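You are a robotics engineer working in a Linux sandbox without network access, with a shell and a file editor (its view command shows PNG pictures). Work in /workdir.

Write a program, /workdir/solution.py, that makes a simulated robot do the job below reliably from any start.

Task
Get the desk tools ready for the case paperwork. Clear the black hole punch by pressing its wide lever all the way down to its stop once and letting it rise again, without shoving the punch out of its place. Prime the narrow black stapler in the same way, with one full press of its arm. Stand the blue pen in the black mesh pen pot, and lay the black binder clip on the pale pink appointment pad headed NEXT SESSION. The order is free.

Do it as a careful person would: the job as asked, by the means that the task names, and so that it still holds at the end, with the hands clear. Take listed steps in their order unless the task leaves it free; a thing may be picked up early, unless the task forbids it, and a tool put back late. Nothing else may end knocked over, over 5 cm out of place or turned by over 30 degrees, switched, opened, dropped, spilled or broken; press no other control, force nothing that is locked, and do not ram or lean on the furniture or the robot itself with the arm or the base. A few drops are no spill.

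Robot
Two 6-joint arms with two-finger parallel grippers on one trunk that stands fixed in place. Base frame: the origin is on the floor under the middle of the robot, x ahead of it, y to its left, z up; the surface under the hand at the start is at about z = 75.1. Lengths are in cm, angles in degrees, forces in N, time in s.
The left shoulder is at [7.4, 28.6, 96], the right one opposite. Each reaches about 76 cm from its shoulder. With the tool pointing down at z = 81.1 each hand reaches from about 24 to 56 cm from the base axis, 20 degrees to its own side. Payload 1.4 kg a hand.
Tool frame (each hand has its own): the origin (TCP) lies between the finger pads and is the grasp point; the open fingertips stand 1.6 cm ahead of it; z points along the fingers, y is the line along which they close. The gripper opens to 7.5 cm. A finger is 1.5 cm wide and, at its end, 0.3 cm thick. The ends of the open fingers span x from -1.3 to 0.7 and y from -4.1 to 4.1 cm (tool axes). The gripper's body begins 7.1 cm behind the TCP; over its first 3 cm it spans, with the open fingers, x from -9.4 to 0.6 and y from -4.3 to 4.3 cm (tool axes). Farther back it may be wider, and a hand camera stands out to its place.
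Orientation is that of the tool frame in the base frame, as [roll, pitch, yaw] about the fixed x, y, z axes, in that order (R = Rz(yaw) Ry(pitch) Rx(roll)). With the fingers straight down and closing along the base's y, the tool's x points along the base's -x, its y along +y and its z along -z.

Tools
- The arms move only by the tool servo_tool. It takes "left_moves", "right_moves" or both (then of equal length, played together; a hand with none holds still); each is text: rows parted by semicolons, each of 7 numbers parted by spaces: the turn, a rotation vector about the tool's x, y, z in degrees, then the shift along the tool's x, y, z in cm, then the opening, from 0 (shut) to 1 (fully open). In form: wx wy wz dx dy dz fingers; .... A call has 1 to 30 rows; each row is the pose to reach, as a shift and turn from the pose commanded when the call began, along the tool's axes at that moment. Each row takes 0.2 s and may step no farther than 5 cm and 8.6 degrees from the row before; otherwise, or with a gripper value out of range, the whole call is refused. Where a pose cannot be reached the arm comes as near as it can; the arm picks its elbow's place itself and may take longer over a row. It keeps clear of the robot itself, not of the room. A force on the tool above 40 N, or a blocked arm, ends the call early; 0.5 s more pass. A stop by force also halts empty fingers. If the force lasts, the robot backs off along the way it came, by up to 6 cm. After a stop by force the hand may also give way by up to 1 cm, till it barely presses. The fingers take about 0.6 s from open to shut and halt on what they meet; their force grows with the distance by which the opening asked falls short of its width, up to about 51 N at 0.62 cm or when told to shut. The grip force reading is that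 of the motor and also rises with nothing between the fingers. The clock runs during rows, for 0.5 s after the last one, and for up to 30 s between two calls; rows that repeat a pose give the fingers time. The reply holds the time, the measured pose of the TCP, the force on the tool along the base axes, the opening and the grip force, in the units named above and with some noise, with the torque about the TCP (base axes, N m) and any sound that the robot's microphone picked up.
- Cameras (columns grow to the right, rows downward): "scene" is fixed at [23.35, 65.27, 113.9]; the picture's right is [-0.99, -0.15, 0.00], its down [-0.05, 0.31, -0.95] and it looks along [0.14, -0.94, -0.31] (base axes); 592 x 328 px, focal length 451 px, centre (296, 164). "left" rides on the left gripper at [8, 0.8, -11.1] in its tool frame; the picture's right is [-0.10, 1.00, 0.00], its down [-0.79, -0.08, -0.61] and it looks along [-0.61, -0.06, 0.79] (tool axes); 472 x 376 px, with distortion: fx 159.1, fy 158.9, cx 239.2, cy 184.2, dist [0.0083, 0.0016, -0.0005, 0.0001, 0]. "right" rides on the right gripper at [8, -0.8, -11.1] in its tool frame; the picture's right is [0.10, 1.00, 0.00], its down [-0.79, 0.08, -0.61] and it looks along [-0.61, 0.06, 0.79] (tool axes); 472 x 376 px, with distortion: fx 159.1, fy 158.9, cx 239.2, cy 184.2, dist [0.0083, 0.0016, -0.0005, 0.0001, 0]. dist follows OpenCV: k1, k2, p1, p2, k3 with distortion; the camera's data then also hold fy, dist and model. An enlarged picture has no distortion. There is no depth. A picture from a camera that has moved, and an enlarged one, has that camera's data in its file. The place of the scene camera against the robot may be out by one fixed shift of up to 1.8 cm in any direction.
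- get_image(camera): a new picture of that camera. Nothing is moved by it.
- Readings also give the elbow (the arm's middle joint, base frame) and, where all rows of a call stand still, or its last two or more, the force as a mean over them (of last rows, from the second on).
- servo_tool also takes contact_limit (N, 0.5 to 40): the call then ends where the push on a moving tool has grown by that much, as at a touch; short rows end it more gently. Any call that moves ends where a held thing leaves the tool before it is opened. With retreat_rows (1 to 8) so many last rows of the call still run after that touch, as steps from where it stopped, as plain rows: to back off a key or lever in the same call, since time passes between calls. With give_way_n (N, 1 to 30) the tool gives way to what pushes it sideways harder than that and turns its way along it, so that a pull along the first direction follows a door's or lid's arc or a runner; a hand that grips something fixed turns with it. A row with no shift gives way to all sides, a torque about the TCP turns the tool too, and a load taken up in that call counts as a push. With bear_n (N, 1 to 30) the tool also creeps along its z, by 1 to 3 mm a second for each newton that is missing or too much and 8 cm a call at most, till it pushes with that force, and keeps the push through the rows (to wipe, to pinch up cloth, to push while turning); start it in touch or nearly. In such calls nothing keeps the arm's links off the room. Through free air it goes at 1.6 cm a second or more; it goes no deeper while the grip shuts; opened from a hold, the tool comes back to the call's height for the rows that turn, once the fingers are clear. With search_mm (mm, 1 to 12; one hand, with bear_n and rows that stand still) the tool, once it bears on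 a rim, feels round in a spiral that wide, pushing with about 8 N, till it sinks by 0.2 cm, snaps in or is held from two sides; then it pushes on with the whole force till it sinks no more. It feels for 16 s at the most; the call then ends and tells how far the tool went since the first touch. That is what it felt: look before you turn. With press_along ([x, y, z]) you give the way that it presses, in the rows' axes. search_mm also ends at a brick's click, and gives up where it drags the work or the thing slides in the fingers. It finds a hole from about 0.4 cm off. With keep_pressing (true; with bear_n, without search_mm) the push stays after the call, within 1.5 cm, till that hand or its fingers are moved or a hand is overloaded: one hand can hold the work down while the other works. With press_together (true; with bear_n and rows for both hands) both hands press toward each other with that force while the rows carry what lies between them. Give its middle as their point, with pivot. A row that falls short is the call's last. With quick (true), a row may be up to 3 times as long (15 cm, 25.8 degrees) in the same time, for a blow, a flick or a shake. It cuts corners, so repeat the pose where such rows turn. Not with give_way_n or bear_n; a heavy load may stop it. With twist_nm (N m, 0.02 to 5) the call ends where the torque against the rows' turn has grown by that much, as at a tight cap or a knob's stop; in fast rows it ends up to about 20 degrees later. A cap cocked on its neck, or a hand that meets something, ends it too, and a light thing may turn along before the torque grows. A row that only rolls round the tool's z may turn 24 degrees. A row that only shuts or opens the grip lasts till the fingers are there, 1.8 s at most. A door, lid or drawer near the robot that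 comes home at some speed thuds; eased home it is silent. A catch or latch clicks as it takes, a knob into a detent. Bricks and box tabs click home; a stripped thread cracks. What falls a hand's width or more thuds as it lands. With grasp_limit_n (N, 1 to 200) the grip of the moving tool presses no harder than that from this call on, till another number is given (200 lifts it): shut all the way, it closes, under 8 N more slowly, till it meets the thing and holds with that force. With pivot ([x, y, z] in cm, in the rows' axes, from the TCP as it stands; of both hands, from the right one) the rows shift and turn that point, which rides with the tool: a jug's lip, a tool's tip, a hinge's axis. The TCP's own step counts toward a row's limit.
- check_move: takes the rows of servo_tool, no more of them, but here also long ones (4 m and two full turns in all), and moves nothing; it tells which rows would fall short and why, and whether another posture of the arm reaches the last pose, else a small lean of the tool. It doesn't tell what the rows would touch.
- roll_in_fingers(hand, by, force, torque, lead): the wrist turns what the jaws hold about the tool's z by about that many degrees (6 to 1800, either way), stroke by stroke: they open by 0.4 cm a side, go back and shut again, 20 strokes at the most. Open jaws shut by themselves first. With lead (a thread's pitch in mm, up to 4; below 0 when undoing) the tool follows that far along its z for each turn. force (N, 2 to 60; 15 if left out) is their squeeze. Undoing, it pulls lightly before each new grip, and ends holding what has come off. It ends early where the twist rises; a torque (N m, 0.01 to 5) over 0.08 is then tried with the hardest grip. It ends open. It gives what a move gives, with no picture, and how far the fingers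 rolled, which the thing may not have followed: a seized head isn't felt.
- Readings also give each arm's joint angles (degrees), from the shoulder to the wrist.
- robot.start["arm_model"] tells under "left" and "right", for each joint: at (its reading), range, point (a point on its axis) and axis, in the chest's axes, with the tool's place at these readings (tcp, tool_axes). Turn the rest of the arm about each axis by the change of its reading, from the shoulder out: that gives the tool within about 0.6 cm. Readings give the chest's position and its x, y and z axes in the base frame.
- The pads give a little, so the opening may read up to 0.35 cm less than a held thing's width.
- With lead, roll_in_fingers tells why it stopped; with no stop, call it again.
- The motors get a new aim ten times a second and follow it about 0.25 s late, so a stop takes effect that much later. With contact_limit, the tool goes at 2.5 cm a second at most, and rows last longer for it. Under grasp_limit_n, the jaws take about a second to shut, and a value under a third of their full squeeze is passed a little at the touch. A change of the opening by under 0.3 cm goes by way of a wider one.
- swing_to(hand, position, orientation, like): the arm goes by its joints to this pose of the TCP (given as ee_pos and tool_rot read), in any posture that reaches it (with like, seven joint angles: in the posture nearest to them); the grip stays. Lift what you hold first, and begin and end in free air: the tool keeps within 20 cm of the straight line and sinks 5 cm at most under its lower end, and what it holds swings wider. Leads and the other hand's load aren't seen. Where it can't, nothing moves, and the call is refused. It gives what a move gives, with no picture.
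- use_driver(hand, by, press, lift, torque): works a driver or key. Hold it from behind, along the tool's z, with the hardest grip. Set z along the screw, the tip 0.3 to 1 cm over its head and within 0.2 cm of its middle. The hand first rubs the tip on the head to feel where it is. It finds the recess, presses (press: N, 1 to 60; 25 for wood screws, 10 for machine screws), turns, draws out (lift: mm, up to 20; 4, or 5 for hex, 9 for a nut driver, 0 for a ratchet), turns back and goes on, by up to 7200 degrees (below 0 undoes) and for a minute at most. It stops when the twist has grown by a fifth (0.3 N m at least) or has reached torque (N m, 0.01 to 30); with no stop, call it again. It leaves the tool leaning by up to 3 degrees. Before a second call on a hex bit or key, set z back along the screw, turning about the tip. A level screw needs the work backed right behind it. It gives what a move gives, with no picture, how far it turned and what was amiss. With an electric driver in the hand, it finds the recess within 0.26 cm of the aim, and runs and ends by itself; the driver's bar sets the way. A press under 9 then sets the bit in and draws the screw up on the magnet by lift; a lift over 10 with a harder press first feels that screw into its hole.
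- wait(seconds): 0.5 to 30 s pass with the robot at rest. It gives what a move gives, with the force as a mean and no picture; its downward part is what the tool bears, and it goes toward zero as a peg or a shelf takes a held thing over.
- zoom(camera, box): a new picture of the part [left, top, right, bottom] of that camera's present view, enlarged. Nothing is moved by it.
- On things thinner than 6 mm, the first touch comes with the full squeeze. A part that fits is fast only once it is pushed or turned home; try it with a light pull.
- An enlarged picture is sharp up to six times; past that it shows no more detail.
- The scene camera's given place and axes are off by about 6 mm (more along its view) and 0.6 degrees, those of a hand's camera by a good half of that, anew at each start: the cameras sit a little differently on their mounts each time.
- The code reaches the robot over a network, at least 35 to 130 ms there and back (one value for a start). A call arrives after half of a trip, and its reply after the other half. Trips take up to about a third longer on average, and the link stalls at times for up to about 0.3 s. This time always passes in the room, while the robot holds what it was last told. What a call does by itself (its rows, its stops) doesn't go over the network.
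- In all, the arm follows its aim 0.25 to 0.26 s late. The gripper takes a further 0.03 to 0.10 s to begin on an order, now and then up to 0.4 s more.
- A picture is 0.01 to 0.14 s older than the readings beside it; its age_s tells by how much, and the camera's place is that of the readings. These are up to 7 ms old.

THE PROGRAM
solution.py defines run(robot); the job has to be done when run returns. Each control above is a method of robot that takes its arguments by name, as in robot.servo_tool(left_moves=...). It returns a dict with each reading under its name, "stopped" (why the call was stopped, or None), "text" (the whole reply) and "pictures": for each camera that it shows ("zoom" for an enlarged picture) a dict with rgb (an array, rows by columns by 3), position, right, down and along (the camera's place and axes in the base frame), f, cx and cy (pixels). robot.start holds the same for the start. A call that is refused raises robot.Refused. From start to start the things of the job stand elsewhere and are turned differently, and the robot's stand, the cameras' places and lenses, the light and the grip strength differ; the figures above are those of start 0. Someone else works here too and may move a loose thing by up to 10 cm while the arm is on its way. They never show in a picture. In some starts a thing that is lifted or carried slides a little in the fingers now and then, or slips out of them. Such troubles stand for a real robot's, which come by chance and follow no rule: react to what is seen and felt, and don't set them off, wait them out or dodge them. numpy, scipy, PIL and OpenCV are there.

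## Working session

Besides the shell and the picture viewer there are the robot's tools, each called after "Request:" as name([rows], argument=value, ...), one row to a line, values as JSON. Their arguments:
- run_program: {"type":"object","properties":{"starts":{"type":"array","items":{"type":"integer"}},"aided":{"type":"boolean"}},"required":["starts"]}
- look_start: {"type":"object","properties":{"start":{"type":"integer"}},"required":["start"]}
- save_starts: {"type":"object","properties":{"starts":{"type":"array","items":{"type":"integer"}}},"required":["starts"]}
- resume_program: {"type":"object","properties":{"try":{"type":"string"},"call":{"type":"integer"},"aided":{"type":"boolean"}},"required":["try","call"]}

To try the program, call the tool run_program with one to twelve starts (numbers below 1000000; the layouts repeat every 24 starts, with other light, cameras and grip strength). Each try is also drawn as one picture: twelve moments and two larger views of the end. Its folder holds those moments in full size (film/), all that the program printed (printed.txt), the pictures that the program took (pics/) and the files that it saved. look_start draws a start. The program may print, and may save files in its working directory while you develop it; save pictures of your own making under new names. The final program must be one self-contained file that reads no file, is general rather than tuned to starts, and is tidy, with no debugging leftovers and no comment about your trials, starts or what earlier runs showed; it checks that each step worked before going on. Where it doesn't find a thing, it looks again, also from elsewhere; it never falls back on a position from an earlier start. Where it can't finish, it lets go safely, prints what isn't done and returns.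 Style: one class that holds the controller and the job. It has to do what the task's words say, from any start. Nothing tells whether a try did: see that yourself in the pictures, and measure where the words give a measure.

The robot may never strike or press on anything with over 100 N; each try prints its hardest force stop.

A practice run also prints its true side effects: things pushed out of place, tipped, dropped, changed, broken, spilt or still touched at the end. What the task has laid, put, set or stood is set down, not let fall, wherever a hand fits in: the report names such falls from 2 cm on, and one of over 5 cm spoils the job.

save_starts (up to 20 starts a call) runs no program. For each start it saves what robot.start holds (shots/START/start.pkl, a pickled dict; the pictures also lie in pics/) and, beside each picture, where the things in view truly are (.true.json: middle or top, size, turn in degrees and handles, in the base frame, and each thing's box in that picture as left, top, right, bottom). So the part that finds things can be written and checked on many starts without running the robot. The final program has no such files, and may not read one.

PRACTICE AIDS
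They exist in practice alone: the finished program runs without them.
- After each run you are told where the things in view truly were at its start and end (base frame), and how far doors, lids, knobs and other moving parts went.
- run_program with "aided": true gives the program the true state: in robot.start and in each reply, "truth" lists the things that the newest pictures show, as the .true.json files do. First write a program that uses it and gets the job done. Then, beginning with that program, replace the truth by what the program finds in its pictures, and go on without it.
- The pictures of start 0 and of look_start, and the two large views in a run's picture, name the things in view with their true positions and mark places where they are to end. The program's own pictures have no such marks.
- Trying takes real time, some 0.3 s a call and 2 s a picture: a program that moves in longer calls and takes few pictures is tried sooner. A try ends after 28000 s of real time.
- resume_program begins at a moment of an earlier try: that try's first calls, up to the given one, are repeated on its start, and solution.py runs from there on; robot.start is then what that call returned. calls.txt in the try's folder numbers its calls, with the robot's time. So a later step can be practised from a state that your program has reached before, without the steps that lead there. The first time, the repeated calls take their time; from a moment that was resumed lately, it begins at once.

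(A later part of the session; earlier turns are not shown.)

```bash
cd /workdir; cat src/c_vision.py
```

```text
    # ---------------------------------------------------------------- pictures

    @staticmethod
    def camera_reading(picture):
        axes = np.array([picture["right"], picture["down"], picture["along"]], float).T
        return pose(picture["position"], Rotation.from_matrix(axes).as_matrix())

    @staticmethod
    def project(view, camera, points):
        local = (points - camera[:3, 3]) @ camera[:3, :3]
        flat = local[..., :2] / np.maximum(local[..., 2:], 0.5)
        square = np.minimum((flat ** 2).sum(-1, keepdims=True), 6)
        return flat * (1 + view.lens[0] * square + view.lens[1] * square ** 2) * view.focal + view.centre

    def optics(self, camera, picture):
        return SimpleNamespace(
            camera=camera, read_pose=self.camera_reading(picture), size=np.array(picture["rgb"].shape[1::-1]),
            focal=np.array([picture["f"], picture.get("fy", picture["f"])]), lens=picture.get("dist", (0, 0)),
            centre=np.array([picture["cx"], picture["cy"]]) - 0.5,
            jacobian={hand: self.forward(hand, self.joints(hand))[1] for hand in SIDE})

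    def silhouette(self, view, camera, frame, solids, grow=0):
        mask = np.zeros(view.size[::-1], np.uint8)
        for solid in solids:
            corners = apply(frame, solid)
            if ((corners - camera[:3, 3]) @ camera[:3, 2]).max() > 1:
                pixels = np.clip(self.project(view, camera, corners), -5000, 5000)
                cv2.fillConvexPoly(mask, cv2.convexHull(pixels.round().astype(np.int32)), 1)
        return cv2.dilate(mask, np.ones((2 * grow + 1,) * 2, np.uint8)) > 0

    def fingers(self, hand, *solids):
        return [(solid + (0, self.gap(hand) / 2, 0)) * (1, side, 1) for solid in solids for side in (1, -1)]

    def layers(self, name):
        if name in SIDE:
            return [("dark", self.fingers(name, FINGER))]
        if name == "pot":
            return [("dark", POT_RINGS)]
        return SHAPES[name][-1:] if self.things[name].hand else SHAPES[name]

    def develop(self, camera, picture):
        """A picture with its optics, its channels and the part that no gripper hides."""
        view = self.optics(camera, picture)
        if camera in SIDE:
            self.read_pose[camera] = view.read_pose @ np.linalg.inv(self.mount[camera])
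        eye, tools = self.placed(view, self.state, SIDE)
        view.open = np.ones(view.size[::-1], bool)
        for hand, tool in tools.items():
            grow = int(view.focal[0] * (0.03 if hand == camera else 0.04))
            view.open &= ~self.silhouette(view, eye, tool, self.fingers(hand, FINGER, FINGER_ROOT) + GRIPPER_BODY, grow)
        view.colour = cv2.GaussianBlur(picture["rgb"].astype(np.float32), (0, 0), 0.8) + 6
        view.grey = view.colour[..., :2].mean(2)
        smooth = cv2.GaussianBlur(view.colour, (0, 0), 1.0)
        tint = smooth[..., ::2] / smooth[..., :2].mean(2, keepdims=True)
        spots = self.project(view, eye, self.cells)
        seen = sample(view.open.astype(np.float32), spots) > 0.99
        if camera not in self.desk_tint:
            tints, greys = sample(tint, spots)[seen], sample(view.grey, spots)[seen]
            tints = tints[greys > 0.8 * np.median(greys)]
            self.desk_tint[camera] = np.median(tints[tints[:, 1] < np.percentile(tints[:, 1], 60)], axis=0)
        view.tint = tint - self.desk_tint[camera]
        wood = view.open & (abs(view.tint) < (0.06, 0.09)).all(2)
        view.level = np.percentile(view.grey[wood], 70) if wood.any() else view.grey.mean()
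        view.wood = cv2.morphologyEx((wood & (view.grey > 0.4 * view.level)).astype(np.uint8), cv2.MORPH_OPEN,
                                     np.ones((3, 3), np.uint8))
        bluer = view.colour[..., 2] - float(self.desk_tint[camera][1]) * view.grey
        view.channel = {"dark": -view.grey, "pale": bluer,
                        "blue": view.colour[..., 2] - float(self.desk_tint[camera][1] + 0.2) * view.grey}
        return view

    def outline(self, view, camera, frame, solids, spacing):
        """Points along the joint outline of some solids, in their own frame, and its normals."""
        hulls = []
        for solid in solids:
            pixels = self.project(view, camera, apply(frame, solid)).astype(np.float32)
            order = cv2.convexHull(pixels, returnPoints=False)[:, 0]
            order = np.append(order, order[0])
            sides = np.diff(pixels[order], axis=0)
            lengths = np.hypot(*sides.T) + 1e-6
            hulls.append((solid[order], pixels[order], sides[:, ::-1] * (1, -1) / lengths[:, None], lengths))
        spacing = max(spacing, sum(hull[3].sum() for hull in hulls) / 600)
        points, normals = [], []
        for corners, pixels, outward, lengths in hulls:
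            marks = np.r_[0, np.cumsum(lengths)]
            along = np.arange(spacing / 2, marks[-1], spacing)
            side = np.searchsorted(marks, along, "right") - 1
            part = ((along - marks[side]) / lengths[side])[:, None]
            beyond = pixels[side] * (1 - part) + pixels[side + 1] * part + 1.5 * outward[side]
            outer = np.ones(len(along), bool)
            for _, other, other_outward, _ in hulls:
                outer &= (beyond @ other_outward.T - (other[:-1] * other_outward).sum(1)).max(1) > 0
            points.append((corners[side] * (1 - part) + corners[side + 1] * part)[outer])
            normals.append(outward[side][outer])
        return np.concatenate(points), np.concatenate(normals)

    def visible(self, view, name):
        """Where in a picture the outline of a thing can show: not at a gripper or another thing."""
        known = [other for other in SHAPES if other not in (name, "pad") and self.things[other].anchor is not None]
        eye, frames = self.placed(view, self.state, known + list(SIDE))
        if name in SIDE:
            roots = self.fingers(name, FINGER_ROOT)
            return (~self.silhouette(view, eye, frames[name], roots, int(view.focal[0] * 0.02))).astype(np.float32)
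        mask = view.open.copy()
        if not (name and self.things[name].hand):
            for other in known:
                mask &= ~self.silhouette(view, eye, frames[other], SHAPES[other][0][1], 1)
        return mask.astype(np.float32)

    def edges(self, view, name, camera, frame, visible, reach):
        """The edges in a picture within reach (cm) of a thing's outline, and how well they fit it."""
        depth = (frame[:3, 3] - camera[:3, 3]) @ camera[:3, 2]
        if depth < 5:
            return None
        scale = view.focal[0] / depth
        reach = np.ceil(max(2.5, reach * scale))
        offsets, width = np.arange(-reach - 1.5, reach + 1.6, 0.5), 6
        found, shown, total, supports = [], 0, 0, []
        for kind, solids in self.layers(name):
            points, normals = self.outline(view, camera, frame, solids, 2.5)
            if not len(points):
                return None
            pixels = self.project(view, camera, apply(frame, points))
            seen = sample(visible, pixels[:, None] + np.array([-2, 0, 3])[:, None] * normals[:, None]).min(1) > 0.99
            across = pixels[:, None] + offsets[:, None] * normals[:, None]
            profile, light = sample(view.channel[kind], across), sample(view.grey, across)
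            rise = (profile[:, :-width] - profile[:, width:]) / np.maximum(
                np.maximum(light[:, :-width], light[:, width:]), 0.5 * light.max(1, keepdims=True) + 1)
            inside = sample(visible, across) > 0.99
            rise *= inside[:, :-width] & inside[:, width:]
            places = offsets[width // 2:-width // 2]
            sharp = (profile[:, :-width] - profile[:, width:]) * (rise > EDGE_CONTRAST[kind])
            best = np.clip((sharp * (1 - 0.5 * (places / reach) ** 2)).argmax(1), 1, len(places) - 2)
            before, peak, after = (sharp[np.arange(len(best)), best + step] for step in (-1, 0, 1))
            shift = places[best] + 0.25 * np.clip((before - after) / np.minimum(before - 2 * peak + after, -1e-3), -1, 1)
            slack = np.hypot(0.7, scale * SHAPE_SLACK[name])
            good = seen & (peak > 0)
            found.append((points[good], normals[good], (pixels + shift[:, None] * normals)[good],
                          np.full(good.sum(), slack)))
            supports.append((good & (abs(shift) < 1.7 * slack)).sum() / max(seen.sum(), 1))
            shown, total = shown + seen.sum(), total + len(seen)
        points, normals, pixels, slack = map(np.concatenate, zip(*found))
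        if len(points) < 8:
            return None
        return SimpleNamespace(points=points, normals=normals, pixels=pixels, slack=slack, frame=frame,
                               support=min(supports), shown=shown / total)

    def refine(self, view, name, camera, frame, visible):
        """Slide and turn a lying thing until its outline sits on the edges of the picture. A little
        lift and tilt stand in for the camera's error; the pose returned lies flat again."""
        change = np.zeros(6)
        for reach in (0.8, 0.6, 0.4, 0.3):
            edge = self.edges(view, name, camera, frame @ nudge(change), visible, reach)
            if edge is None:
                return None
            miss, *moved = [((self.project(view, camera, apply(frame @ nudge(change + step), edge.points)) - edge.pixels)
                             * edge.normals).sum(1) for step in np.vstack([np.zeros(6), 0.01 * np.eye(6)])]
            slope, step = (np.transpose(moved) - miss[:, None]) / 0.01, np.zeros(6)
            for softness in (3, 1.5, 1):
                weight = min(1, 30 / len(miss)) / (edge.slack ** 2 + ((miss + slope @ step) / softness) ** 2)
                step = -np.linalg.solve((slope.T * weight) @ slope + np.diag(FIT_SPREAD ** -2),
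                                        slope.T @ (weight * miss) + change / FIT_SPREAD ** 2)
            change = np.clip(change + step, -2.5 * FIT_SPREAD, 2.5 * FIT_SPREAD)
        edge = self.edges(view, name, camera, frame @ nudge(change), visible, 0.3)
        if edge:
            ray = edge.frame[:3, 3] - camera[:3, 3]
            place = camera[:3, 3] + ray * (DESK - camera[2, 3]) / ray[2]
            if name in LOOSE and self.margin_on_pad([place]) > 0:
                place += ray * PAD_HEIGHT / ray[2]
            edge.floating, edge.frame = edge.frame, pose(place, (0, 0, bearing(edge.frame[:3, 0])))
        return edge

    def candidates(self, view, name, camera, visible, near=None, radius=None):
        """Poses at which a picture shows something like a thing, the best first."""
        step, headings, core = SEARCH[name]
        level = DESK if near is None else near[2, 3]
        low, high = WORK_AREA if near is None else (near[:2, 3] - radius, near[:2, 3] + radius)
        grid = np.array(list(product(np.arange(low[0], high[0], step), np.arange(low[1], high[1], step), [level])))
        pixels = self.project(view, camera, grid + (0, 0, core[2]))[None]
        kind = SHAPES[name][-1][0]
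        value, light = sample(view.channel[kind], pixels)[0], sample(view.grey, pixels)[0]
        likely = light < 0.8 * view.level if kind == "dark" else value > 0.1 * light
        likely &= (sample(visible, pixels)[0] > 0.99) & ((grid - camera[:3, 3]) @ camera[:3, 2] > 5)
        if near is None and view.wood.any():
            desk = cv2.fillConvexPoly(np.zeros_like(view.grey), cv2.convexHull(cv2.findNonZero(view.wood)), 1)
            likely &= sample(desk, pixels)[0] > 0
        seeds, hits = grid[likely], []
        tiles = np.floor(seeds[:, :2] / 10)
        for tile in np.unique(tiles, axis=0):
            spots = seeds[(tiles == tile).all(1)]
            middle = spots.mean(0)
            scale = view.focal[0] / ((middle - camera[:3, 3]) @ camera[:3, 2])
            for heading in headings:
                frame = pose(middle, (0, 0, heading)) @ pose((-core[0], 0, 0))
                scores = []
                for kind, solids in SHAPES[name]:
                    points, normals = self.outline(view, camera, frame, solids, max(2.0, 0.9 * step * scale))
                    pixels = self.project(view, camera, apply(frame, points) + (spots - middle)[:, None])
                    inner, outer = (pixels + way * max(1.5, 0.7 * step * scale) * normals for way in (-1, 1))
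                    seen = np.minimum(sample(visible, inner), sample(visible, outer))
                    rise = ((sample(view.channel[kind], inner) - sample(view.channel[kind], outer))
                            / np.maximum(sample(view.grey, inner), sample(view.grey, outer)).clip(1))
                    votes = np.clip(rise / (3 * EDGE_CONTRAST[kind]), -0.3, 1) * seen
                    scores.append(votes.sum(1) / np.maximum(seen.sum(1), 0.7 * len(points) + 1))
                scores = np.mean(scores, axis=0)
                hits += [(scores[index], pose(spots[index] - middle) @ frame) for index in np.argsort(-scores)[:2]]
        chosen = []
        for score, frame in sorted(hits, key=lambda hit: -hit[0])[:200]:
            close = [other for other in chosen if np.linalg.norm(other[:3, 3] - frame[:3, 3]) < 3]
            if score > 0.3 and len(close) < 3 and all(other[:3, 0] @ frame[:3, 0] < 0.8 for other in close):
                chosen.append(frame)
        return chosen[:9]

    def looks_right(self, view, name, camera, frame):
        """Whether the colours within and around an outline are those of the thing."""
        within = self.silhouette(view, camera, frame, SHAPES[name][-1][1]) & view.open
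        band = max(4, int(view.focal[0] / np.linalg.norm(frame[:3, 3] - camera[:3, 3])))
        around = self.silhouette(view, camera, frame, SHAPES[name][0][1], 2 + band) & view.open
        around &= ~self.silhouette(view, camera, frame, SHAPES[name][0][1], 2)
        if not within.any() or not around.any():
            return False
        red, blue = (view.tint[within] / self.desk_tint[view.camera] + 1).T
        light = np.median(view.grey[within]) / max(np.percentile(view.grey[around], 60), 1)
        if name == "pad":
            return light > 0.8 and 1.1 < np.median(blue) < 1.48 and 0.9 < np.median(red) < 1.08
        if name == "pen":
            return np.median(blue) > 1.2 and np.percentile(view.tint[around][:, 1], 40) < 0.1
        return (light < 0.75 and np.median(blue) > 0.97 and np.percentile(blue, 85) < 1.5
                and (name != "clip" or band < 8 or self.wires(view, camera, frame, band) > 0.12))

    def wires(self, view, camera, frame, scale):
        """How much of the place of the clip's handles is filled by thin lines."""
        place = self.silhouette(view, camera, frame, CLIP_WIRES)
        shown = place & view.open & ~self.silhouette(view, camera, frame, SHAPES["clip"][0][1], 2)
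        ground = cv2.medianBlur(view.grey.clip(0, 255).astype(np.uint8), scale // 2 * 2 + 1)
        return ((abs(view.grey - ground) > 0.14 * ground + 3) & shown).sum() / max(shown.sum(), 0.5 * place.sum(), 1)

    def recognise(self, view, name, near=None, radius=None):
        """Convincing fits of a lying thing to a picture, the best first."""
        camera, visible = self.placed(view, self.state, ())[0], self.visible(view, name)
        fits = [self.refine(view, name, camera, frame, visible)
                for frame in self.candidates(view, name, camera, visible, near, radius)]
        fits = [fit for fit in fits if fit and fit.shown > 0.65 and fit.support > LEAST_SUPPORT[name]
                and self.looks_right(view, name, camera, fit.floating)]
        return sorted(fits, key=lambda fit: -fit.support * np.sqrt(fit.shown))

    def follow(self, view, name, radius):
        """Edges of a known thing at its place or, if it is gone from there, within a radius of it."""
        camera, frames = self.placed(view, self.state, [name])
        frame = frames[name]
        fit = self.refine(view, name, camera, frame, self.visible(view, name))
        if (fit and fit.shown > 0.4 and fit.support > LEAST_SUPPORT[name] + 0.05
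                and self.solve(view, {name: fit}, self.state)[2] < SURPRISE):
            return fit
        for fit in self.recognise(view, name, frame, radius)[:1]:
            if self.solve(view, {name: fit}, self.state)[2] > SURPRISE:
                if radius < MOVED_RADIUS:
                    return None
                self.put(name, fit.frame)
            return fit
        return None

    def absorb(self, view, edges, support=0.5):
        """Update the filter with the edges found in a picture; returns the names that fit."""
        state = self.state
        for reach in (0.5, 0.3):
            if edges:
                state = self.solve(view, edges, state)[0]
                camera, frames = self.placed(view, state, edges)
                edges = {name: self.edges(view, name, camera, frames[name], self.visible(view, name), reach)
                         for name in edges}
                edges = {name: edge for name, edge in edges.items() if edge}
        edges = {name: edge for name, edge in edges.items() if edge.support > support}
        if edges:
            self.state, self.cover, _ = self.solve(view, edges, state)
        return set(edges)

    def snap(self, camera, points=None):
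        """A new picture, enlarged around the given points if there are any."""
        if points is None:
            return self.develop(camera, self.robot.get_image(camera=camera)["pictures"][camera])
        whole = self.optics(camera, self.robot.start["pictures"][camera])
        pixels = self.project(whole, self.placed(whole, self.state, ())[0], points)
        low, high = np.clip([pixels.min(0), pixels.max(0)], 0, whole.size)
        half = whole.size / 2 * np.clip(((high - low) / whole.size).max(), 0.25, 1)
        middle = np.clip((low + high) / 2, half, whole.size - half)
        box = [int(edge) for edge in (*(middle - half), *(middle + half))]
        return self.develop(camera, self.robot.zoom(camera=camera, box=box)["pictures"]["zoom"])

    def bounds(self, name, margin, above=0):
        """Corners of a box around a thing."""
        low, high = EXTENT[name] + [[-margin, -margin, 0], [margin, margin, above]]
        return apply(self.frame(name), list(product(*zip(low, high))))

    def on_desk(self):
        return [name for name, thing in self.things.items() if thing.anchor is not None and thing.lying]

    def look(self, camera, wanted=(), points=None):
        """Take a picture and learn from it. The wanted things are searched for if they are not
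        where they were. Returns the names of the things seen."""
        view = self.snap(camera, points)
        fits = {name: self.follow(view, name, MOVED_RADIUS if name in wanted else 4) for name in self.on_desk()}
        seen = self.absorb(view, {name: fit for name, fit in fits.items() if fit})
        seen |= {name for name in wanted if self.things[name].anchor is None and self.discover(view, name)}
        if points is None and camera in SIDE and len(seen) > 1:
            self.map_bare_desk(view)
        return seen

    def discover(self, view, name):
        """Search a whole picture for a thing; a find counts once an enlarged picture bears it out."""
        tried = []
        for fit in self.recognise(view, name):
            if len(tried) == 3 or any(np.linalg.norm(fit.frame[:3, 3] - place) < 2 for place in tried):
                continue
            tried.append(fit.frame[:3, 3])
            self.put(name, fit.frame)
            close = self.snap(view.camera, self.bounds(name, 3))
            for sure in self.recognise(close, name, fit.frame, 1.5)[:1]:
                if sure.support > SURE_SUPPORT[name]:
                    self.put(name, sure.frame)
                    if self.absorb(close, {name: sure}):
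                        return True
            self.things[name].anchor = None
        return False

    def look_closely(self, camera, name):
        """Measure a thing anew in an enlarged picture; tells whether it is still about there."""
        self.put(name, self.frame(name), spread=(0.6, 0.6, 0, 0, 0, 6))
        return name in self.look(camera, [name], self.bounds(name, 3))

    def look_at_fingers(self, hand):
        """Find how the camera sits on its hand from where it sees the fingertips. That needs a
        light ground behind both of them."""
        tips = np.concatenate(self.fingers(hand, FINGER))
        view = self.snap(hand, apply(self.tool(hand), np.vstack([tips + (2, 1.5, 0), tips - (1, 1.5, 0)])))
        camera, frames = self.placed(view, self.state, [hand])
        edge = self.edges(view, hand, camera, frames[hand], self.visible(view, hand), 0.9)
        return bool(edge and self.absorb(view, {hand: edge}, 0.88))

    def barrel_votes(self, view, frames):
        """For each pose of the pen, the length (cm) of blue barrel that a picture shows there,
        less the length along which it shows none."""
        camera = self.placed(view, self.state, ())[0]
        marks = np.array([(x, 0, PEN_RADIUS, 1) for x in np.linspace(*BARREL, 17)])
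        points = (frames @ marks.T).transpose(0, 2, 1)[..., :3]
        pixels = self.project(view, camera, points)
        scale = view.focal[0] / np.maximum((points[:, 1:] - camera[:3, 3]) @ camera[:3, 2], 3)
        steps, middles = np.diff(pixels, axis=1), (pixels[:, 1:] + pixels[:, :-1]) / 2
        lengths = np.linalg.norm(steps, axis=2) + 1e-6
        across = steps[..., ::-1] * (1, -1) * (scale / lengths)[..., None]
        blue = cv2.GaussianBlur((view.tint[..., 1] > 0.75 * self.desk_tint[view.camera][1]).astype(np.float32),
                                (0, 0), 0.15 * np.median(scale))
        weight = lengths / scale * sample(view.open.astype(np.float32), middles)
        votes = []
        for offset in np.arange(-0.8, 0.81, 0.2):
            left, middle, right = (sample(blue, middles + (offset + side) * across) for side in (-1, 0, 1))
            votes.append(((np.minimum(2 * (middle - np.maximum(left, right)), 1) - 0.35) * weight).sum(1))
        return np.max(votes, axis=0)

    def map_bare_desk(self, view):
        """Note where a picture shows bare wood, and where something else."""
        camera = self.placed(view, self.state, ())[0]
        spots = self.project(view, camera, self.cells)
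        rays = self.cells - camera[:3, 3]
        seen = (sample(self.visible(view, None), spots) > 0.99) & (rays @ camera[:3, 2] > 5)
        weight = seen * (rays[..., 2] / np.linalg.norm(rays, axis=2)) ** 4
        self.bare += weight * np.where(sample(view.wood, spots) > 0, 1, -0.5)
```

```bash
cd /workdir; cat src/d_motion.py
```

```text
    # ---------------------------------------------------------------- motion

    def spheres(self, hand, tool, gap=None):
        """Centres and radii of the spheres around a hand: first its fingers, then the rest."""
        finger = FINGER_SPHERES + (0, (self.gap(hand) if gap is None else gap) / 2, 0, 0)
        spheres = np.vstack([finger, finger * (1, -1, 1, 1), HAND_SPHERES])
        return apply(tool, spheres[:, :3]), spheres[:, 3]

    def surroundings(self, hand, ignore=()):
        """What a hand has to keep clear of: the things, the other arm and all that is not bare desk."""
        names = [name for name, thing in self.things.items() if thing.anchor is not None and not thing.hand]
        other = OTHER[hand]
        centres, radii = self.spheres(other, self.tool(other))
        centres = np.vstack([centres[::3], np.linspace(centres[-1], self.reading[f"{other}_elbow"], 6)])
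        radii = np.r_[radii[::3], [6] * 6] + 3
        if other in ignore:
            centres, radii = centres[:1], -np.inf
        cluttered = (self.free_desk(names) < 0.1).astype(np.uint8)
        cluttered = cv2.dilate(cv2.morphologyEx(cluttered, cv2.MORPH_OPEN, np.ones((5, 5))), np.ones((9, 9)))
        return SimpleNamespace(
            boxes={name: np.linalg.inv(self.frame(name)) for name in names if name not in ignore},
            centres=centres, radii=radii, heights=UNKNOWN_HEIGHT * cluttered)

    def free_desk(self, without):
        """For each cell, the distance to the edge of the bare desk, were the named things not there."""
        bare = self.bare > 0
        for name in without:
            bare |= self.box_distance(name, apply(np.linalg.inv(self.frame(name)), self.cells + (0, 0, 0.5))) < 2.5
        bare = cv2.morphologyEx(bare.astype(np.uint8), cv2.MORPH_CLOSE, np.ones((3, 3)))
        return CELL * cv2.distanceTransform(np.pad(bare, 1), cv2.DIST_L2, 5)[1:-1, 1:-1]

    @staticmethod
    def at_cells(grid, points):
        index = np.clip(np.round((points[:, :2] - WORK_AREA[0]) / CELL).astype(int), 0, np.array(grid.shape) - 1)
        return grid[index[:, 0], index[:, 1]]

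    @staticmethod
    def box_distance(name, points):
        points = points[..., None, :]
        outside = np.maximum(np.maximum(BOXES[name][:, 0] - points, points - BOXES[name][:, 1]), 0)
        if name == "pot":
            outside[..., 0], outside[..., 1] = np.maximum(np.hypot(points[..., 0], points[..., 1]) - POT_RADIUS, 0), 0
        return np.linalg.norm(outside, axis=-1).min(-1)

    def clearance(self, hand, tool, around, gap=None, load=None):
        """Least distance from a hand at this pose, and from the points of its load, to anything else.
        The fingers and the load may come down to the desk."""
        centres, radii = self.spheres(hand, tool, gap)
        body = slice(-len(HAND_SPHERES), None)
        least = (centres[body, 2] - radii[body] - DESK - self.at_cells(around.heights, centres[body])).min()
        if (centres[:, 0] - radii).min() < BEAM[1, 0] + 6:
            read = apply(self.as_read(hand, tool) @ np.linalg.inv(tool), centres)
            least = min(least, (self.box_distance("beam", read) - radii).min() - BEAM_MARGIN)
        if load is not None:
            centres, radii = np.vstack([centres, apply(tool, load)]), np.r_[radii, np.full(len(load), SPINE_RADIUS)]
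        distances = [self.box_distance(name, apply(into, centres)) for name, into in around.boxes.items()]
        distances.append((np.linalg.norm(centres[:, None] - around.centres, axis=2) - around.radii).min(1))
        return min(least, (np.min(distances, axis=0) - radii).min())

    def held(self, hand):
        return next((name for name, thing in self.things.items() if thing.hand == hand), None)

    def grip(self, name):
        """Pose of a held thing in the frame of its tool."""
        return np.linalg.inv(self.tool(self.things[name].hand)) @ self.frame(name)

    def load(self, hand):
        """Points along what a hand holds, in the frame of its tool."""
        name = self.held(hand)
        return name and apply(self.grip(name), SPINE[name])

    def within_reach(self, hand, tool, margin=3.0):
        return self.inverse(hand, tool)[1] > margin

    def play(self, hand, path, pace=1.0, opening=None, **options):
        """Take the tool through true poses that lie closely together, pace of them to a row."""
        if opening is not None:
            self.opening[hand] = opening / FULL_GAP
        path = [self.tool(hand)] + list(path)
        last = len(path) - 1
        count = int(np.ceil(last / pace)) + (2 if last > pace else 0)
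        speeds = np.minimum(np.minimum(np.arange(count), np.arange(count)[::-1]) + 1, 2.5)
        rows = []
        for mark in last * np.cumsum(speeds) / speeds.sum():
            index = min(int(mark), last - 1)
            step = np.linalg.inv(path[index]) @ path[index + 1]
            rows.append(self.as_read(hand, path[index] @ nudge((mark - index) * np.r_[step[:3, 3], turn_vector(step)])))
        rows.append(rows[-1])
        origin = self.read_pose[hand]
        for first in range(0, len(rows), 30):
            steps = [np.linalg.inv(origin) @ row for row in rows[first:first + 30]]
            self.servo(hand, [np.r_[turn_vector(step), step[:3, 3]] for step in steps], **options)
            if self.reading["stopped"]:
                break
            origin = origin @ steps[-1]

    def servo(self, hand, rows, **options):
        """One call of the arm's controller; rows are turns and shifts from the pose last commanded."""
        text = "; ".join(" ".join(f"{value:.3f}" for value in (*row, self.opening[hand])) for row in rows)
        before = self.read_pose[hand]
        self.take_reading(self.robot.servo_tool(**{f"{hand}_moves": text}, **options))
        shift, angle = gap_between(before, self.read_pose[hand])
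        self.loosen_play(hand, shift + angle / 3)

    def shift(self, hand, step, rows):
        """Move the aim of a tool by a step in the base frame, whatever the tool may rest on."""
        step = self.read_pose[hand][:3, :3].T @ step
        self.servo(hand, [np.r_[0, 0, 0, part * step] for part in np.r_[np.linspace(0, 1, rows)[1:], 1]])

    def glide(self, hand, goal, pace=1.0, opening=None):
        """Straight move through free air."""
        self.play(hand, straight(self.tool(hand), goal), pace, opening)
        self.check_not_stopped()

    def check_not_stopped(self):
        if self.reading["stopped"]:
            raise RuntimeError(f"a move was stopped: {self.reading['stopped']}")

    def settle(self, hand, goal, tolerance=0.15):
        """Move straight to a pose and take out the sag and the lag of the soft joints."""
        for _ in range(4):
            self.glide(hand, goal)
            shift, angle = gap_between(self.tool(hand), goal)
            if shift < tolerance and angle < 1.5:
                break

    def lower(self, hand, goal, leeway=0.8):
        """Go down gently until the tool is at the goal or rests on something close above it."""
        for _ in range(3):
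            before = self.tool(hand)[2, 3]
            self.glide(hand, goal, 0.6)
            level = self.tool(hand)[2, 3]
            if level - goal[2, 3] < 0.1 or before - level < 0.03 or level - goal[2, 3] > leeway:
                break
        if level - goal[2, 3] > leeway:
            raise RuntimeError(f"the {hand} hand met something on its way down")

    def set_opening(self, hand, opening, **options):
        self.opening[hand] = opening / FULL_GAP
        self.servo(hand, np.zeros((3, 6)), **options)

    def swing(self, hand, start, goal):
        """Poses along the way on which all joints turn evenly."""
        first, last = self.inverse(hand, start)[0], self.inverse(hand, goal)[0]
        shift, angle = gap_between(start, goal)
        parts = np.linspace(0, 1, int(max(abs(last - first).max() / 2.2, 1.15 * shift, angle / 2.4)) + 2)
        poses = [self.forward(hand, first + part * (last - first))[0] for part in parts]
        slips = [np.linalg.inv(near) @ true for near, true in ((poses[0], start), (poses[-1], goal))]
        slips = [np.r_[slip[:3, 3], turn_vector(slip)] for slip in slips]
        return [tool @ nudge(slips[0] + part * (slips[1] - slips[0])) for tool, part in zip(poses[1:], parts[1:])]

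    def route(self, hand, goal):
        """A clear way to a pose: up as far as needed, across, and down."""
        start, around, load = self.tool(hand), self.surroundings(hand), self.load(hand)
        gap = max(self.gap(hand), self.opening[hand] * FULL_GAP)
        near = np.linalg.norm(start[:2, 3] - goal[:2, 3]) < 8
        floor = DESK + (3.0 if near else POT_HEIGHT + 2.5)

        def lowest(tool):
            centres, radii = self.spheres(hand, tool, gap)
            return min((centres[:, 2] - radii).min(), np.inf if load is None else apply(tool, load)[:, 2].min())

        def lifted(tool, level):
            for height in np.arange(max(level - lowest(tool), 0), 0, -1):
                if self.within_reach(hand, raised(tool, height), 1):
                    return raised(tool, height)
            return tool

        def clear(path):
            return all(self.clearance(hand, tool, around, gap, load) > needed and lowest(tool) > DESK + 1.5
                       for tool in path[::2])

        needed = min(2.0, self.clearance(hand, goal, around, gap, load) - 0.3)
        middle = tool_pose((36, 14 * SIDE[hand], DESK + 25), -25 * SIDE[hand], 15)
        for stops, level in product(([], [middle]), floor + np.arange(0, 17, 2)):
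            corners = [lifted(start, level), *stops, lifted(goal, level)]
            across = [tool for a, b in zip(corners, corners[1:]) for tool in self.swing(hand, a, b)]
            if clear(across):
                return straight(start, corners[0]) + across + straight(corners[-1], goal)
        raise RuntimeError(f"no clear way for the {hand} arm")

    def travel(self, hand, goal, opening=None):
        if opening is not None:
            self.opening[hand] = opening / FULL_GAP
        self.play(hand, self.route(hand, goal), 2.2)
        self.check_not_stopped()

    def park(self, hand):
        goal = tool_pose((27, 41 * SIDE[hand], DESK + 24), 10 * SIDE[hand], 5)
        if gap_between(self.tool(hand), goal)[0] > 3:
            self.travel(hand, goal)

    def viewpoint(self, hand, target, swerve, slant, distance):
        """Pose from which a hand's camera sees a target, slant degrees off the vertical and swerve
        degrees off the arm's direction; None if the hand cannot go there."""
        heading = bearing(target - ARM_BASE * (1, SIDE[hand], 1)) + swerve
        sight = self.mount[hand][:3, 3] + distance * turn((0, -VIEW_ANGLE, 0))[:, 2]
        tool = tool_pose(target, heading, slant - VIEW_ANGLE, sight)
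        if self.within_reach(hand, tool) and self.clearance(hand, tool, self.surroundings(hand), FULL_GAP) > 2.5:
            return tool
        return None
```

```bash
cd /workdir; cat src/e_job.py
```

```text
    # ---------------------------------------------------------------- finding things

    def missing(self):
        return [name for name, thing in self.things.items() if thing.anchor is None]

    def use(self, hand):
        self.park(OTHER[hand])

    def survey(self, hand):
        """Look over the desk from several places, which also shows the errors of the arm."""
        target = np.array([44, 4 if hand == "left" else -12, DESK])
        mounted = False
        for view in (None, (-30, 38, 38), (0, 26, 36), (30, 38, 38)):
            if view:
                goal = self.viewpoint(hand, target, view[0] * SIDE[hand], *view[1:])
                if goal is None:
                    continue
                self.travel(hand, goal, FULL_GAP)
            mounted = mounted or self.look_at_fingers(hand)
            self.look(hand, self.missing())

    def visit(self, target, swerves=(0, -30, 30)):
        """Bring the cameras of the free hands to see a point from one side after another."""
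        hands = sorted(SIDE, key=lambda hand: np.linalg.norm(target - ARM_BASE * (1, SIDE[hand], 1)))
        for hand, swerve in product(hands, swerves):
            if not self.held(hand):
                self.use(hand)
                goals = (self.viewpoint(hand, target, swerve, slant, distance)
                         for slant, distance in product((15, 25, 35, 45), (30, 36, 42)))
                goal = next((goal for goal in goals if goal is not None), None)
                if goal is not None:
                    self.travel(hand, goal, FULL_GAP)
                    yield hand

    def forget(self, name):
        thing = self.things[name]
        if thing.anchor is not None:
            thing.last_place = np.r_[self.frame(name)[:2, 3], DESK]
        thing.anchor = thing.hand = None

    def find(self, name, *cameras):
        """Search for a thing anew: with these cameras, around its last place, then all over the desk."""
        self.forget(name)
        last = self.things[name].last_place
        visits = [] if last is None else [self.visit(last)]
        visits += [self.visit(np.array([x, y, DESK]), (0,)) for x, y in LOOKOUTS]
        if not any(name in self.look(camera, [name]) for camera in chain(cameras, *visits, ["scene"])):
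            raise RuntimeError(f"the {name} is nowhere to be seen")

    def know(self, *names):
        for name in names:
            if name in self.missing():
                self.find(name)

    def margin_on_pad(self, points):
        """How far some points stay within the outline of the pad."""
        if self.things["pad"].anchor is None:
            return -np.inf
        return (EXTENT["pad"][1] - abs(apply(np.linalg.inv(self.frame("pad")), points)))[:, :2].min()

    def stays_put(self, name, *cameras):
        """Measure a thing from close by; if it has been moved, find it again and tell so."""
        before = self.frame(name)
        if not any(self.look_closely(camera, name) for camera in cameras):
            self.find(name, *cameras)
            return False
        shift, angle = gap_between(before, self.frame(name))
        return shift < 1.5 and (angle < 12 or name == "pot")

    def look_at_held_pen(self, hand, *watchers):
        """Find how the pen sits in the fingers, in which it may have turned and slid."""
        tool, grip = self.tool(hand), self.grip("pen")
        region = np.vstack([self.bounds("pen", 4), self.bounds("pot", 1)])
        views = [self.snap(hand)] + [self.snap(camera, region) for camera in watchers]
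        slips = np.array(list(product(np.arange(-60, 101, 2.5), np.arange(-3, 3.1, 0.5))))
        frames = np.array([tool @ pose((0, 0, 1), (0, -angle, 0)) @ pose((0, 0, -1)) @ grip @ pose((slide, 0, 0))
                           for angle, slide in slips])
        votes = sum(self.barrel_votes(view, frames) for view in views)
        best = np.argmax(votes - np.abs(slips) @ (0.01, 0.1))
        if votes[best] < 1:
            raise RuntimeError("the pen is not to be seen in the fingers")
        self.put("pen", frames[best], hand, (0.4, 0.05, 0.2, 0, 3, 1))
        for view in views:
            camera, placed = self.placed(view, self.state, ["pen"])
            fits = {"pen": self.edges(view, "pen", camera, placed["pen"], self.visible(view, "pen"), 1.0),
                    "pot": view.camera != hand and self.follow(view, "pot", 2)}
            self.absorb(view, {name: fit for name, fit in fits.items() if fit})

    # ---------------------------------------------------------------- planning

    def easiest(self, hand, options, around, gap, load=None, lift=HOVER):
        """The least awkward of some (cost, pose) options that a hand can come down to."""
        best = np.inf, None
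        for cost, tool in sorted(options, key=first):
            if cost >= best[0]:
                break
            margin = min(self.inverse(hand, raised(tool, height))[1] for height in (0, lift))
            room = self.clearance(hand, tool, around, gap, load) if margin > 3 else -1
            cost += max(0, 14 - margin) / 8 + max(0, 2.5 - room)
            cost += sum(2 for failed in self.failed if np.less(gap_between(tool, failed), (2, 8)).all())
            if room > 0.4 and cost < best[0]:
                best = cost, tool
        return best

    @staticmethod
    def outward(hand, point):
        return bearing(point - ARM_BASE * (1, SIDE[hand], 1))

    def plan_press(self, name):
        """Hand and pose with which the shut fingertips just touch a lever."""
        point = apply(self.frame(name), LEVERS[name][1])
        plans = []
        for hand in SIDE:
            options = [(abs(pitch - 10) / 10 + abs(swerve) / 30,
                        tool_pose(point - (0, 0, 2), self.outward(hand, point) + swerve, pitch, (0, 0, TIP)))
                       for pitch, swerve in product(range(0, 31, 5), range(-30, 31, 15))]
            around = self.surroundings(hand, (name, OTHER[hand]))
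            cost, tool = self.easiest(hand, options, around, 0, lift=HOVER + 2)
            plans.append((cost + 0.3 * (hand == "left"), hand, tool))
        cost, hand, tool = min(plans, key=first)
        if tool is None:
            raise RuntimeError(f"no hand can get at the {name}")
        return hand, raised(tool, 2)

    @staticmethod
    def grasps(name, final):
        """Ways to take a lying thing: the pose of the thing in the tool, and for each of them the
        poses of the tool at the thing, leaning more or less to the side, with their costs. For the
        pot the pen is taken by an end, with its length on the side of the camera, so that it hangs
        down once the hand tips up."""
        if name == "clip":
            ways = product(((-0.2, 0, 0), (-0.2, 180, 0)), np.arange(-10 if final else -35, 46, 5))
        elif final:
            ways = product(((-5.0, 180, 0), (4.5, 0, 0.3)), np.arange(-25, 16, 5))
        else:
            ways = product([(x, way, abs(x) / 5) for x in (-5, -2.5, 0, 2.5, 4.5) for way in (0, 180)], range(-20, 41, 10))
        loose = LOOSE[name]
        for (along, way, cost), pitch in ways:
            upright = tool_pose((along, 0, loose.height + 0.6 * abs(np.sin(np.radians(pitch)))), way, pitch, (0, 0, TIP))
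            options = []
            for lean in loose.leans:
                tool = pose((0, 0, 0.5), (lean, 0, 0)) @ pose((0, 0, -0.5)) @ upright
                tips = apply(tool, mirrored(*FINGER[:4] + (0, loose.width / 2, 0)))
                options.append((cost + (pitch / 30) ** 2 + 2 * (lean / loose.leans[-1]) ** 2,
                                raised(tool, loose.height * (lean == 0) - tips[:, 2].min())))
            yield np.linalg.inv(upright), options

    def easiest_grasp(self, name, hand, frame, options, around):
        return self.easiest(hand, [(cost, frame @ tool) for cost, tool in options], around, LOOSE[name].opening)

    @staticmethod
    def laid(name, grip, point, heading, tilt):
        """Pose of a tool that lays a thing with its middle at a point, tipped by tilt degrees."""
        level = bearing((-grip[2, 2], -grip[0, 2]))
        spine = apply(grip, SPINE[name])
        tool = tool_pose(point, heading, level + tilt, spine.mean(0))
        lowest = min(apply(tool, spine)[:, 2].min() - SPINE_RADIUS, apply(tool, FINGER)[:, 2].min())
        return raised(tool, point[2] + 0.05 - lowest)

    def plan_release(self, name, hand, grip):
        """Cost and pose of the tool at which a thing that is held like this is at its goal."""
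        home = self.frame(LOOSE[name].home)[:3, 3]
        outward, options = self.outward(hand, home), []
        around = self.surroundings(hand, (name, "pad", OTHER[hand]))
        if name == "clip":
            for short, swerve, tilt in product((0, 1.5), range(-45, 46, 15), range(-10, 31, 5)):
                point = home + turn((0, 0, outward)) @ (-short, 0, PAD_HEIGHT)
                options.append((short / 2 + abs(swerve) / 45 + (tilt / 15) ** 2,
                                self.laid(name, grip, point, outward + swerve, tilt)))
            return self.easiest(hand, options, around, LOOSE[name].opening, apply(grip, SPINE[name]))
        near, foot = sorted(apply(grip, SPINE[name][[0, -1]]), key=np.linalg.norm)
        for lean, swerve in product(range(-10, 26, 5), range(-45, 46, 15)):
            pitch = 90 - bearing((foot - near)[::2]) - lean
            point = home + turn((0, 0, outward + swerve)) @ (-4 * np.tan(np.radians(lean)), 0, POT_FLOOR + 0.2)
            options.append((((lean - 12) / 12) ** 2 + abs(swerve) / 45 + max(0, pitch - 60) / 15,
                            tool_pose(point, outward + swerve, pitch, foot)))
        return self.easiest(hand, options, around, LOOSE[name].opening, lift=POT_HEIGHT + 3)

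    def plan_direct(self, name, frame, around, known):
        """The easiest way to take a thing from this pose straight to its goal: cost, hand, pose of
        the tool and grip. What it costs to release each grip is kept in known."""
        best = np.inf, None, None, None
        for hand, (index, (grip, options)) in product(SIDE, enumerate(self.final_grasps[name])):
            if options[0][0] + known.get((hand, index), 0) < best[0]:
                cost, tool = self.easiest_grasp(name, hand, frame, options, around[hand])
                if cost < best[0]:
                    if (hand, index) not in known:
                        known[hand, index] = self.plan_release(name, hand, grip)[0]
                    best = min(best, (cost + known[hand, index], hand, tool, grip), key=first)
        return best

    def plan_aside(self, name, hand, grip, known=None):
        """Cost and pose of the tool that lays a thing on the bare desk. With known (see plan_direct)
        the cost counts in the way from there to the goal."""
        around = {side: self.surroundings(side, (name, OTHER[side])) for side in SIDE}
        room, spine = self.free_desk(()), apply(grip, SPINE[name])
        spots = self.cells[::5, ::5][room[::5, ::5] > 4]
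        here = self.frame(name)[:3, 3]
        options = [(np.linalg.norm(spot - here) / 40 + abs(swerve) / 120 + (tilt / 20) ** 2, spot, swerve, tilt)
                   for spot in spots for swerve in range(-90, 91, 30) for tilt in (0, -15, 15, -30, 30)]
        best, tried = (np.inf, None), 0
        for cost, spot, swerve, tilt in sorted(options, key=first):
            if cost + 1.5 > best[0] or tried > 250:
                break
            tool = self.laid(name, grip, spot, self.outward(hand, spot) + swerve, tilt)
            if self.at_cells(room, apply(tool, spine)).min() < 3:
                continue
            cost, tool = self.easiest(hand, [(cost, tool)], around[hand], LOOSE[name].opening, spine)
            if known is not None and cost < best[0]:
                cost, tried = cost + self.plan_direct(name, flattened(tool @ grip), around, known)[0], tried + 1
            if cost < best[0]:
                best = cost, tool
        return best

    def plan_pick(self, name):
        """Hand and grasp for a loose thing: for its goal, or else for laying it in a handier place."""
        frame, known = self.frame(name), {}
        under = ("pad",) if frame[2, 3] > DESK + PAD_HEIGHT / 2 else ()
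        around = {hand: self.surroundings(hand, (name, OTHER[hand], *under)) for hand in SIDE}
        plans = [self.plan_direct(name, frame, around, known)]
        for hand in SIDE if plans[0][0] > AWKWARD else ():
            cost, tool, grip = min(((*self.easiest_grasp(name, hand, frame, options, around[hand]), grip)
                                    for grip, options in self.grasps(name, False)), key=first)
            if tool is not None:
                plans.append((cost + self.plan_aside(name, hand, grip, known)[0] + 1.5, hand, tool, grip))
        cost, hand, tool, grip = min(plans, key=first)
        if not np.isfinite(cost):
            raise RuntimeError(f"no hand can take the {name} to the {LOOSE[name].home}")
        self.things[name].direct, self.things[name].planned_grip = cost == plans[0][0], grip
        return hand, tool
```

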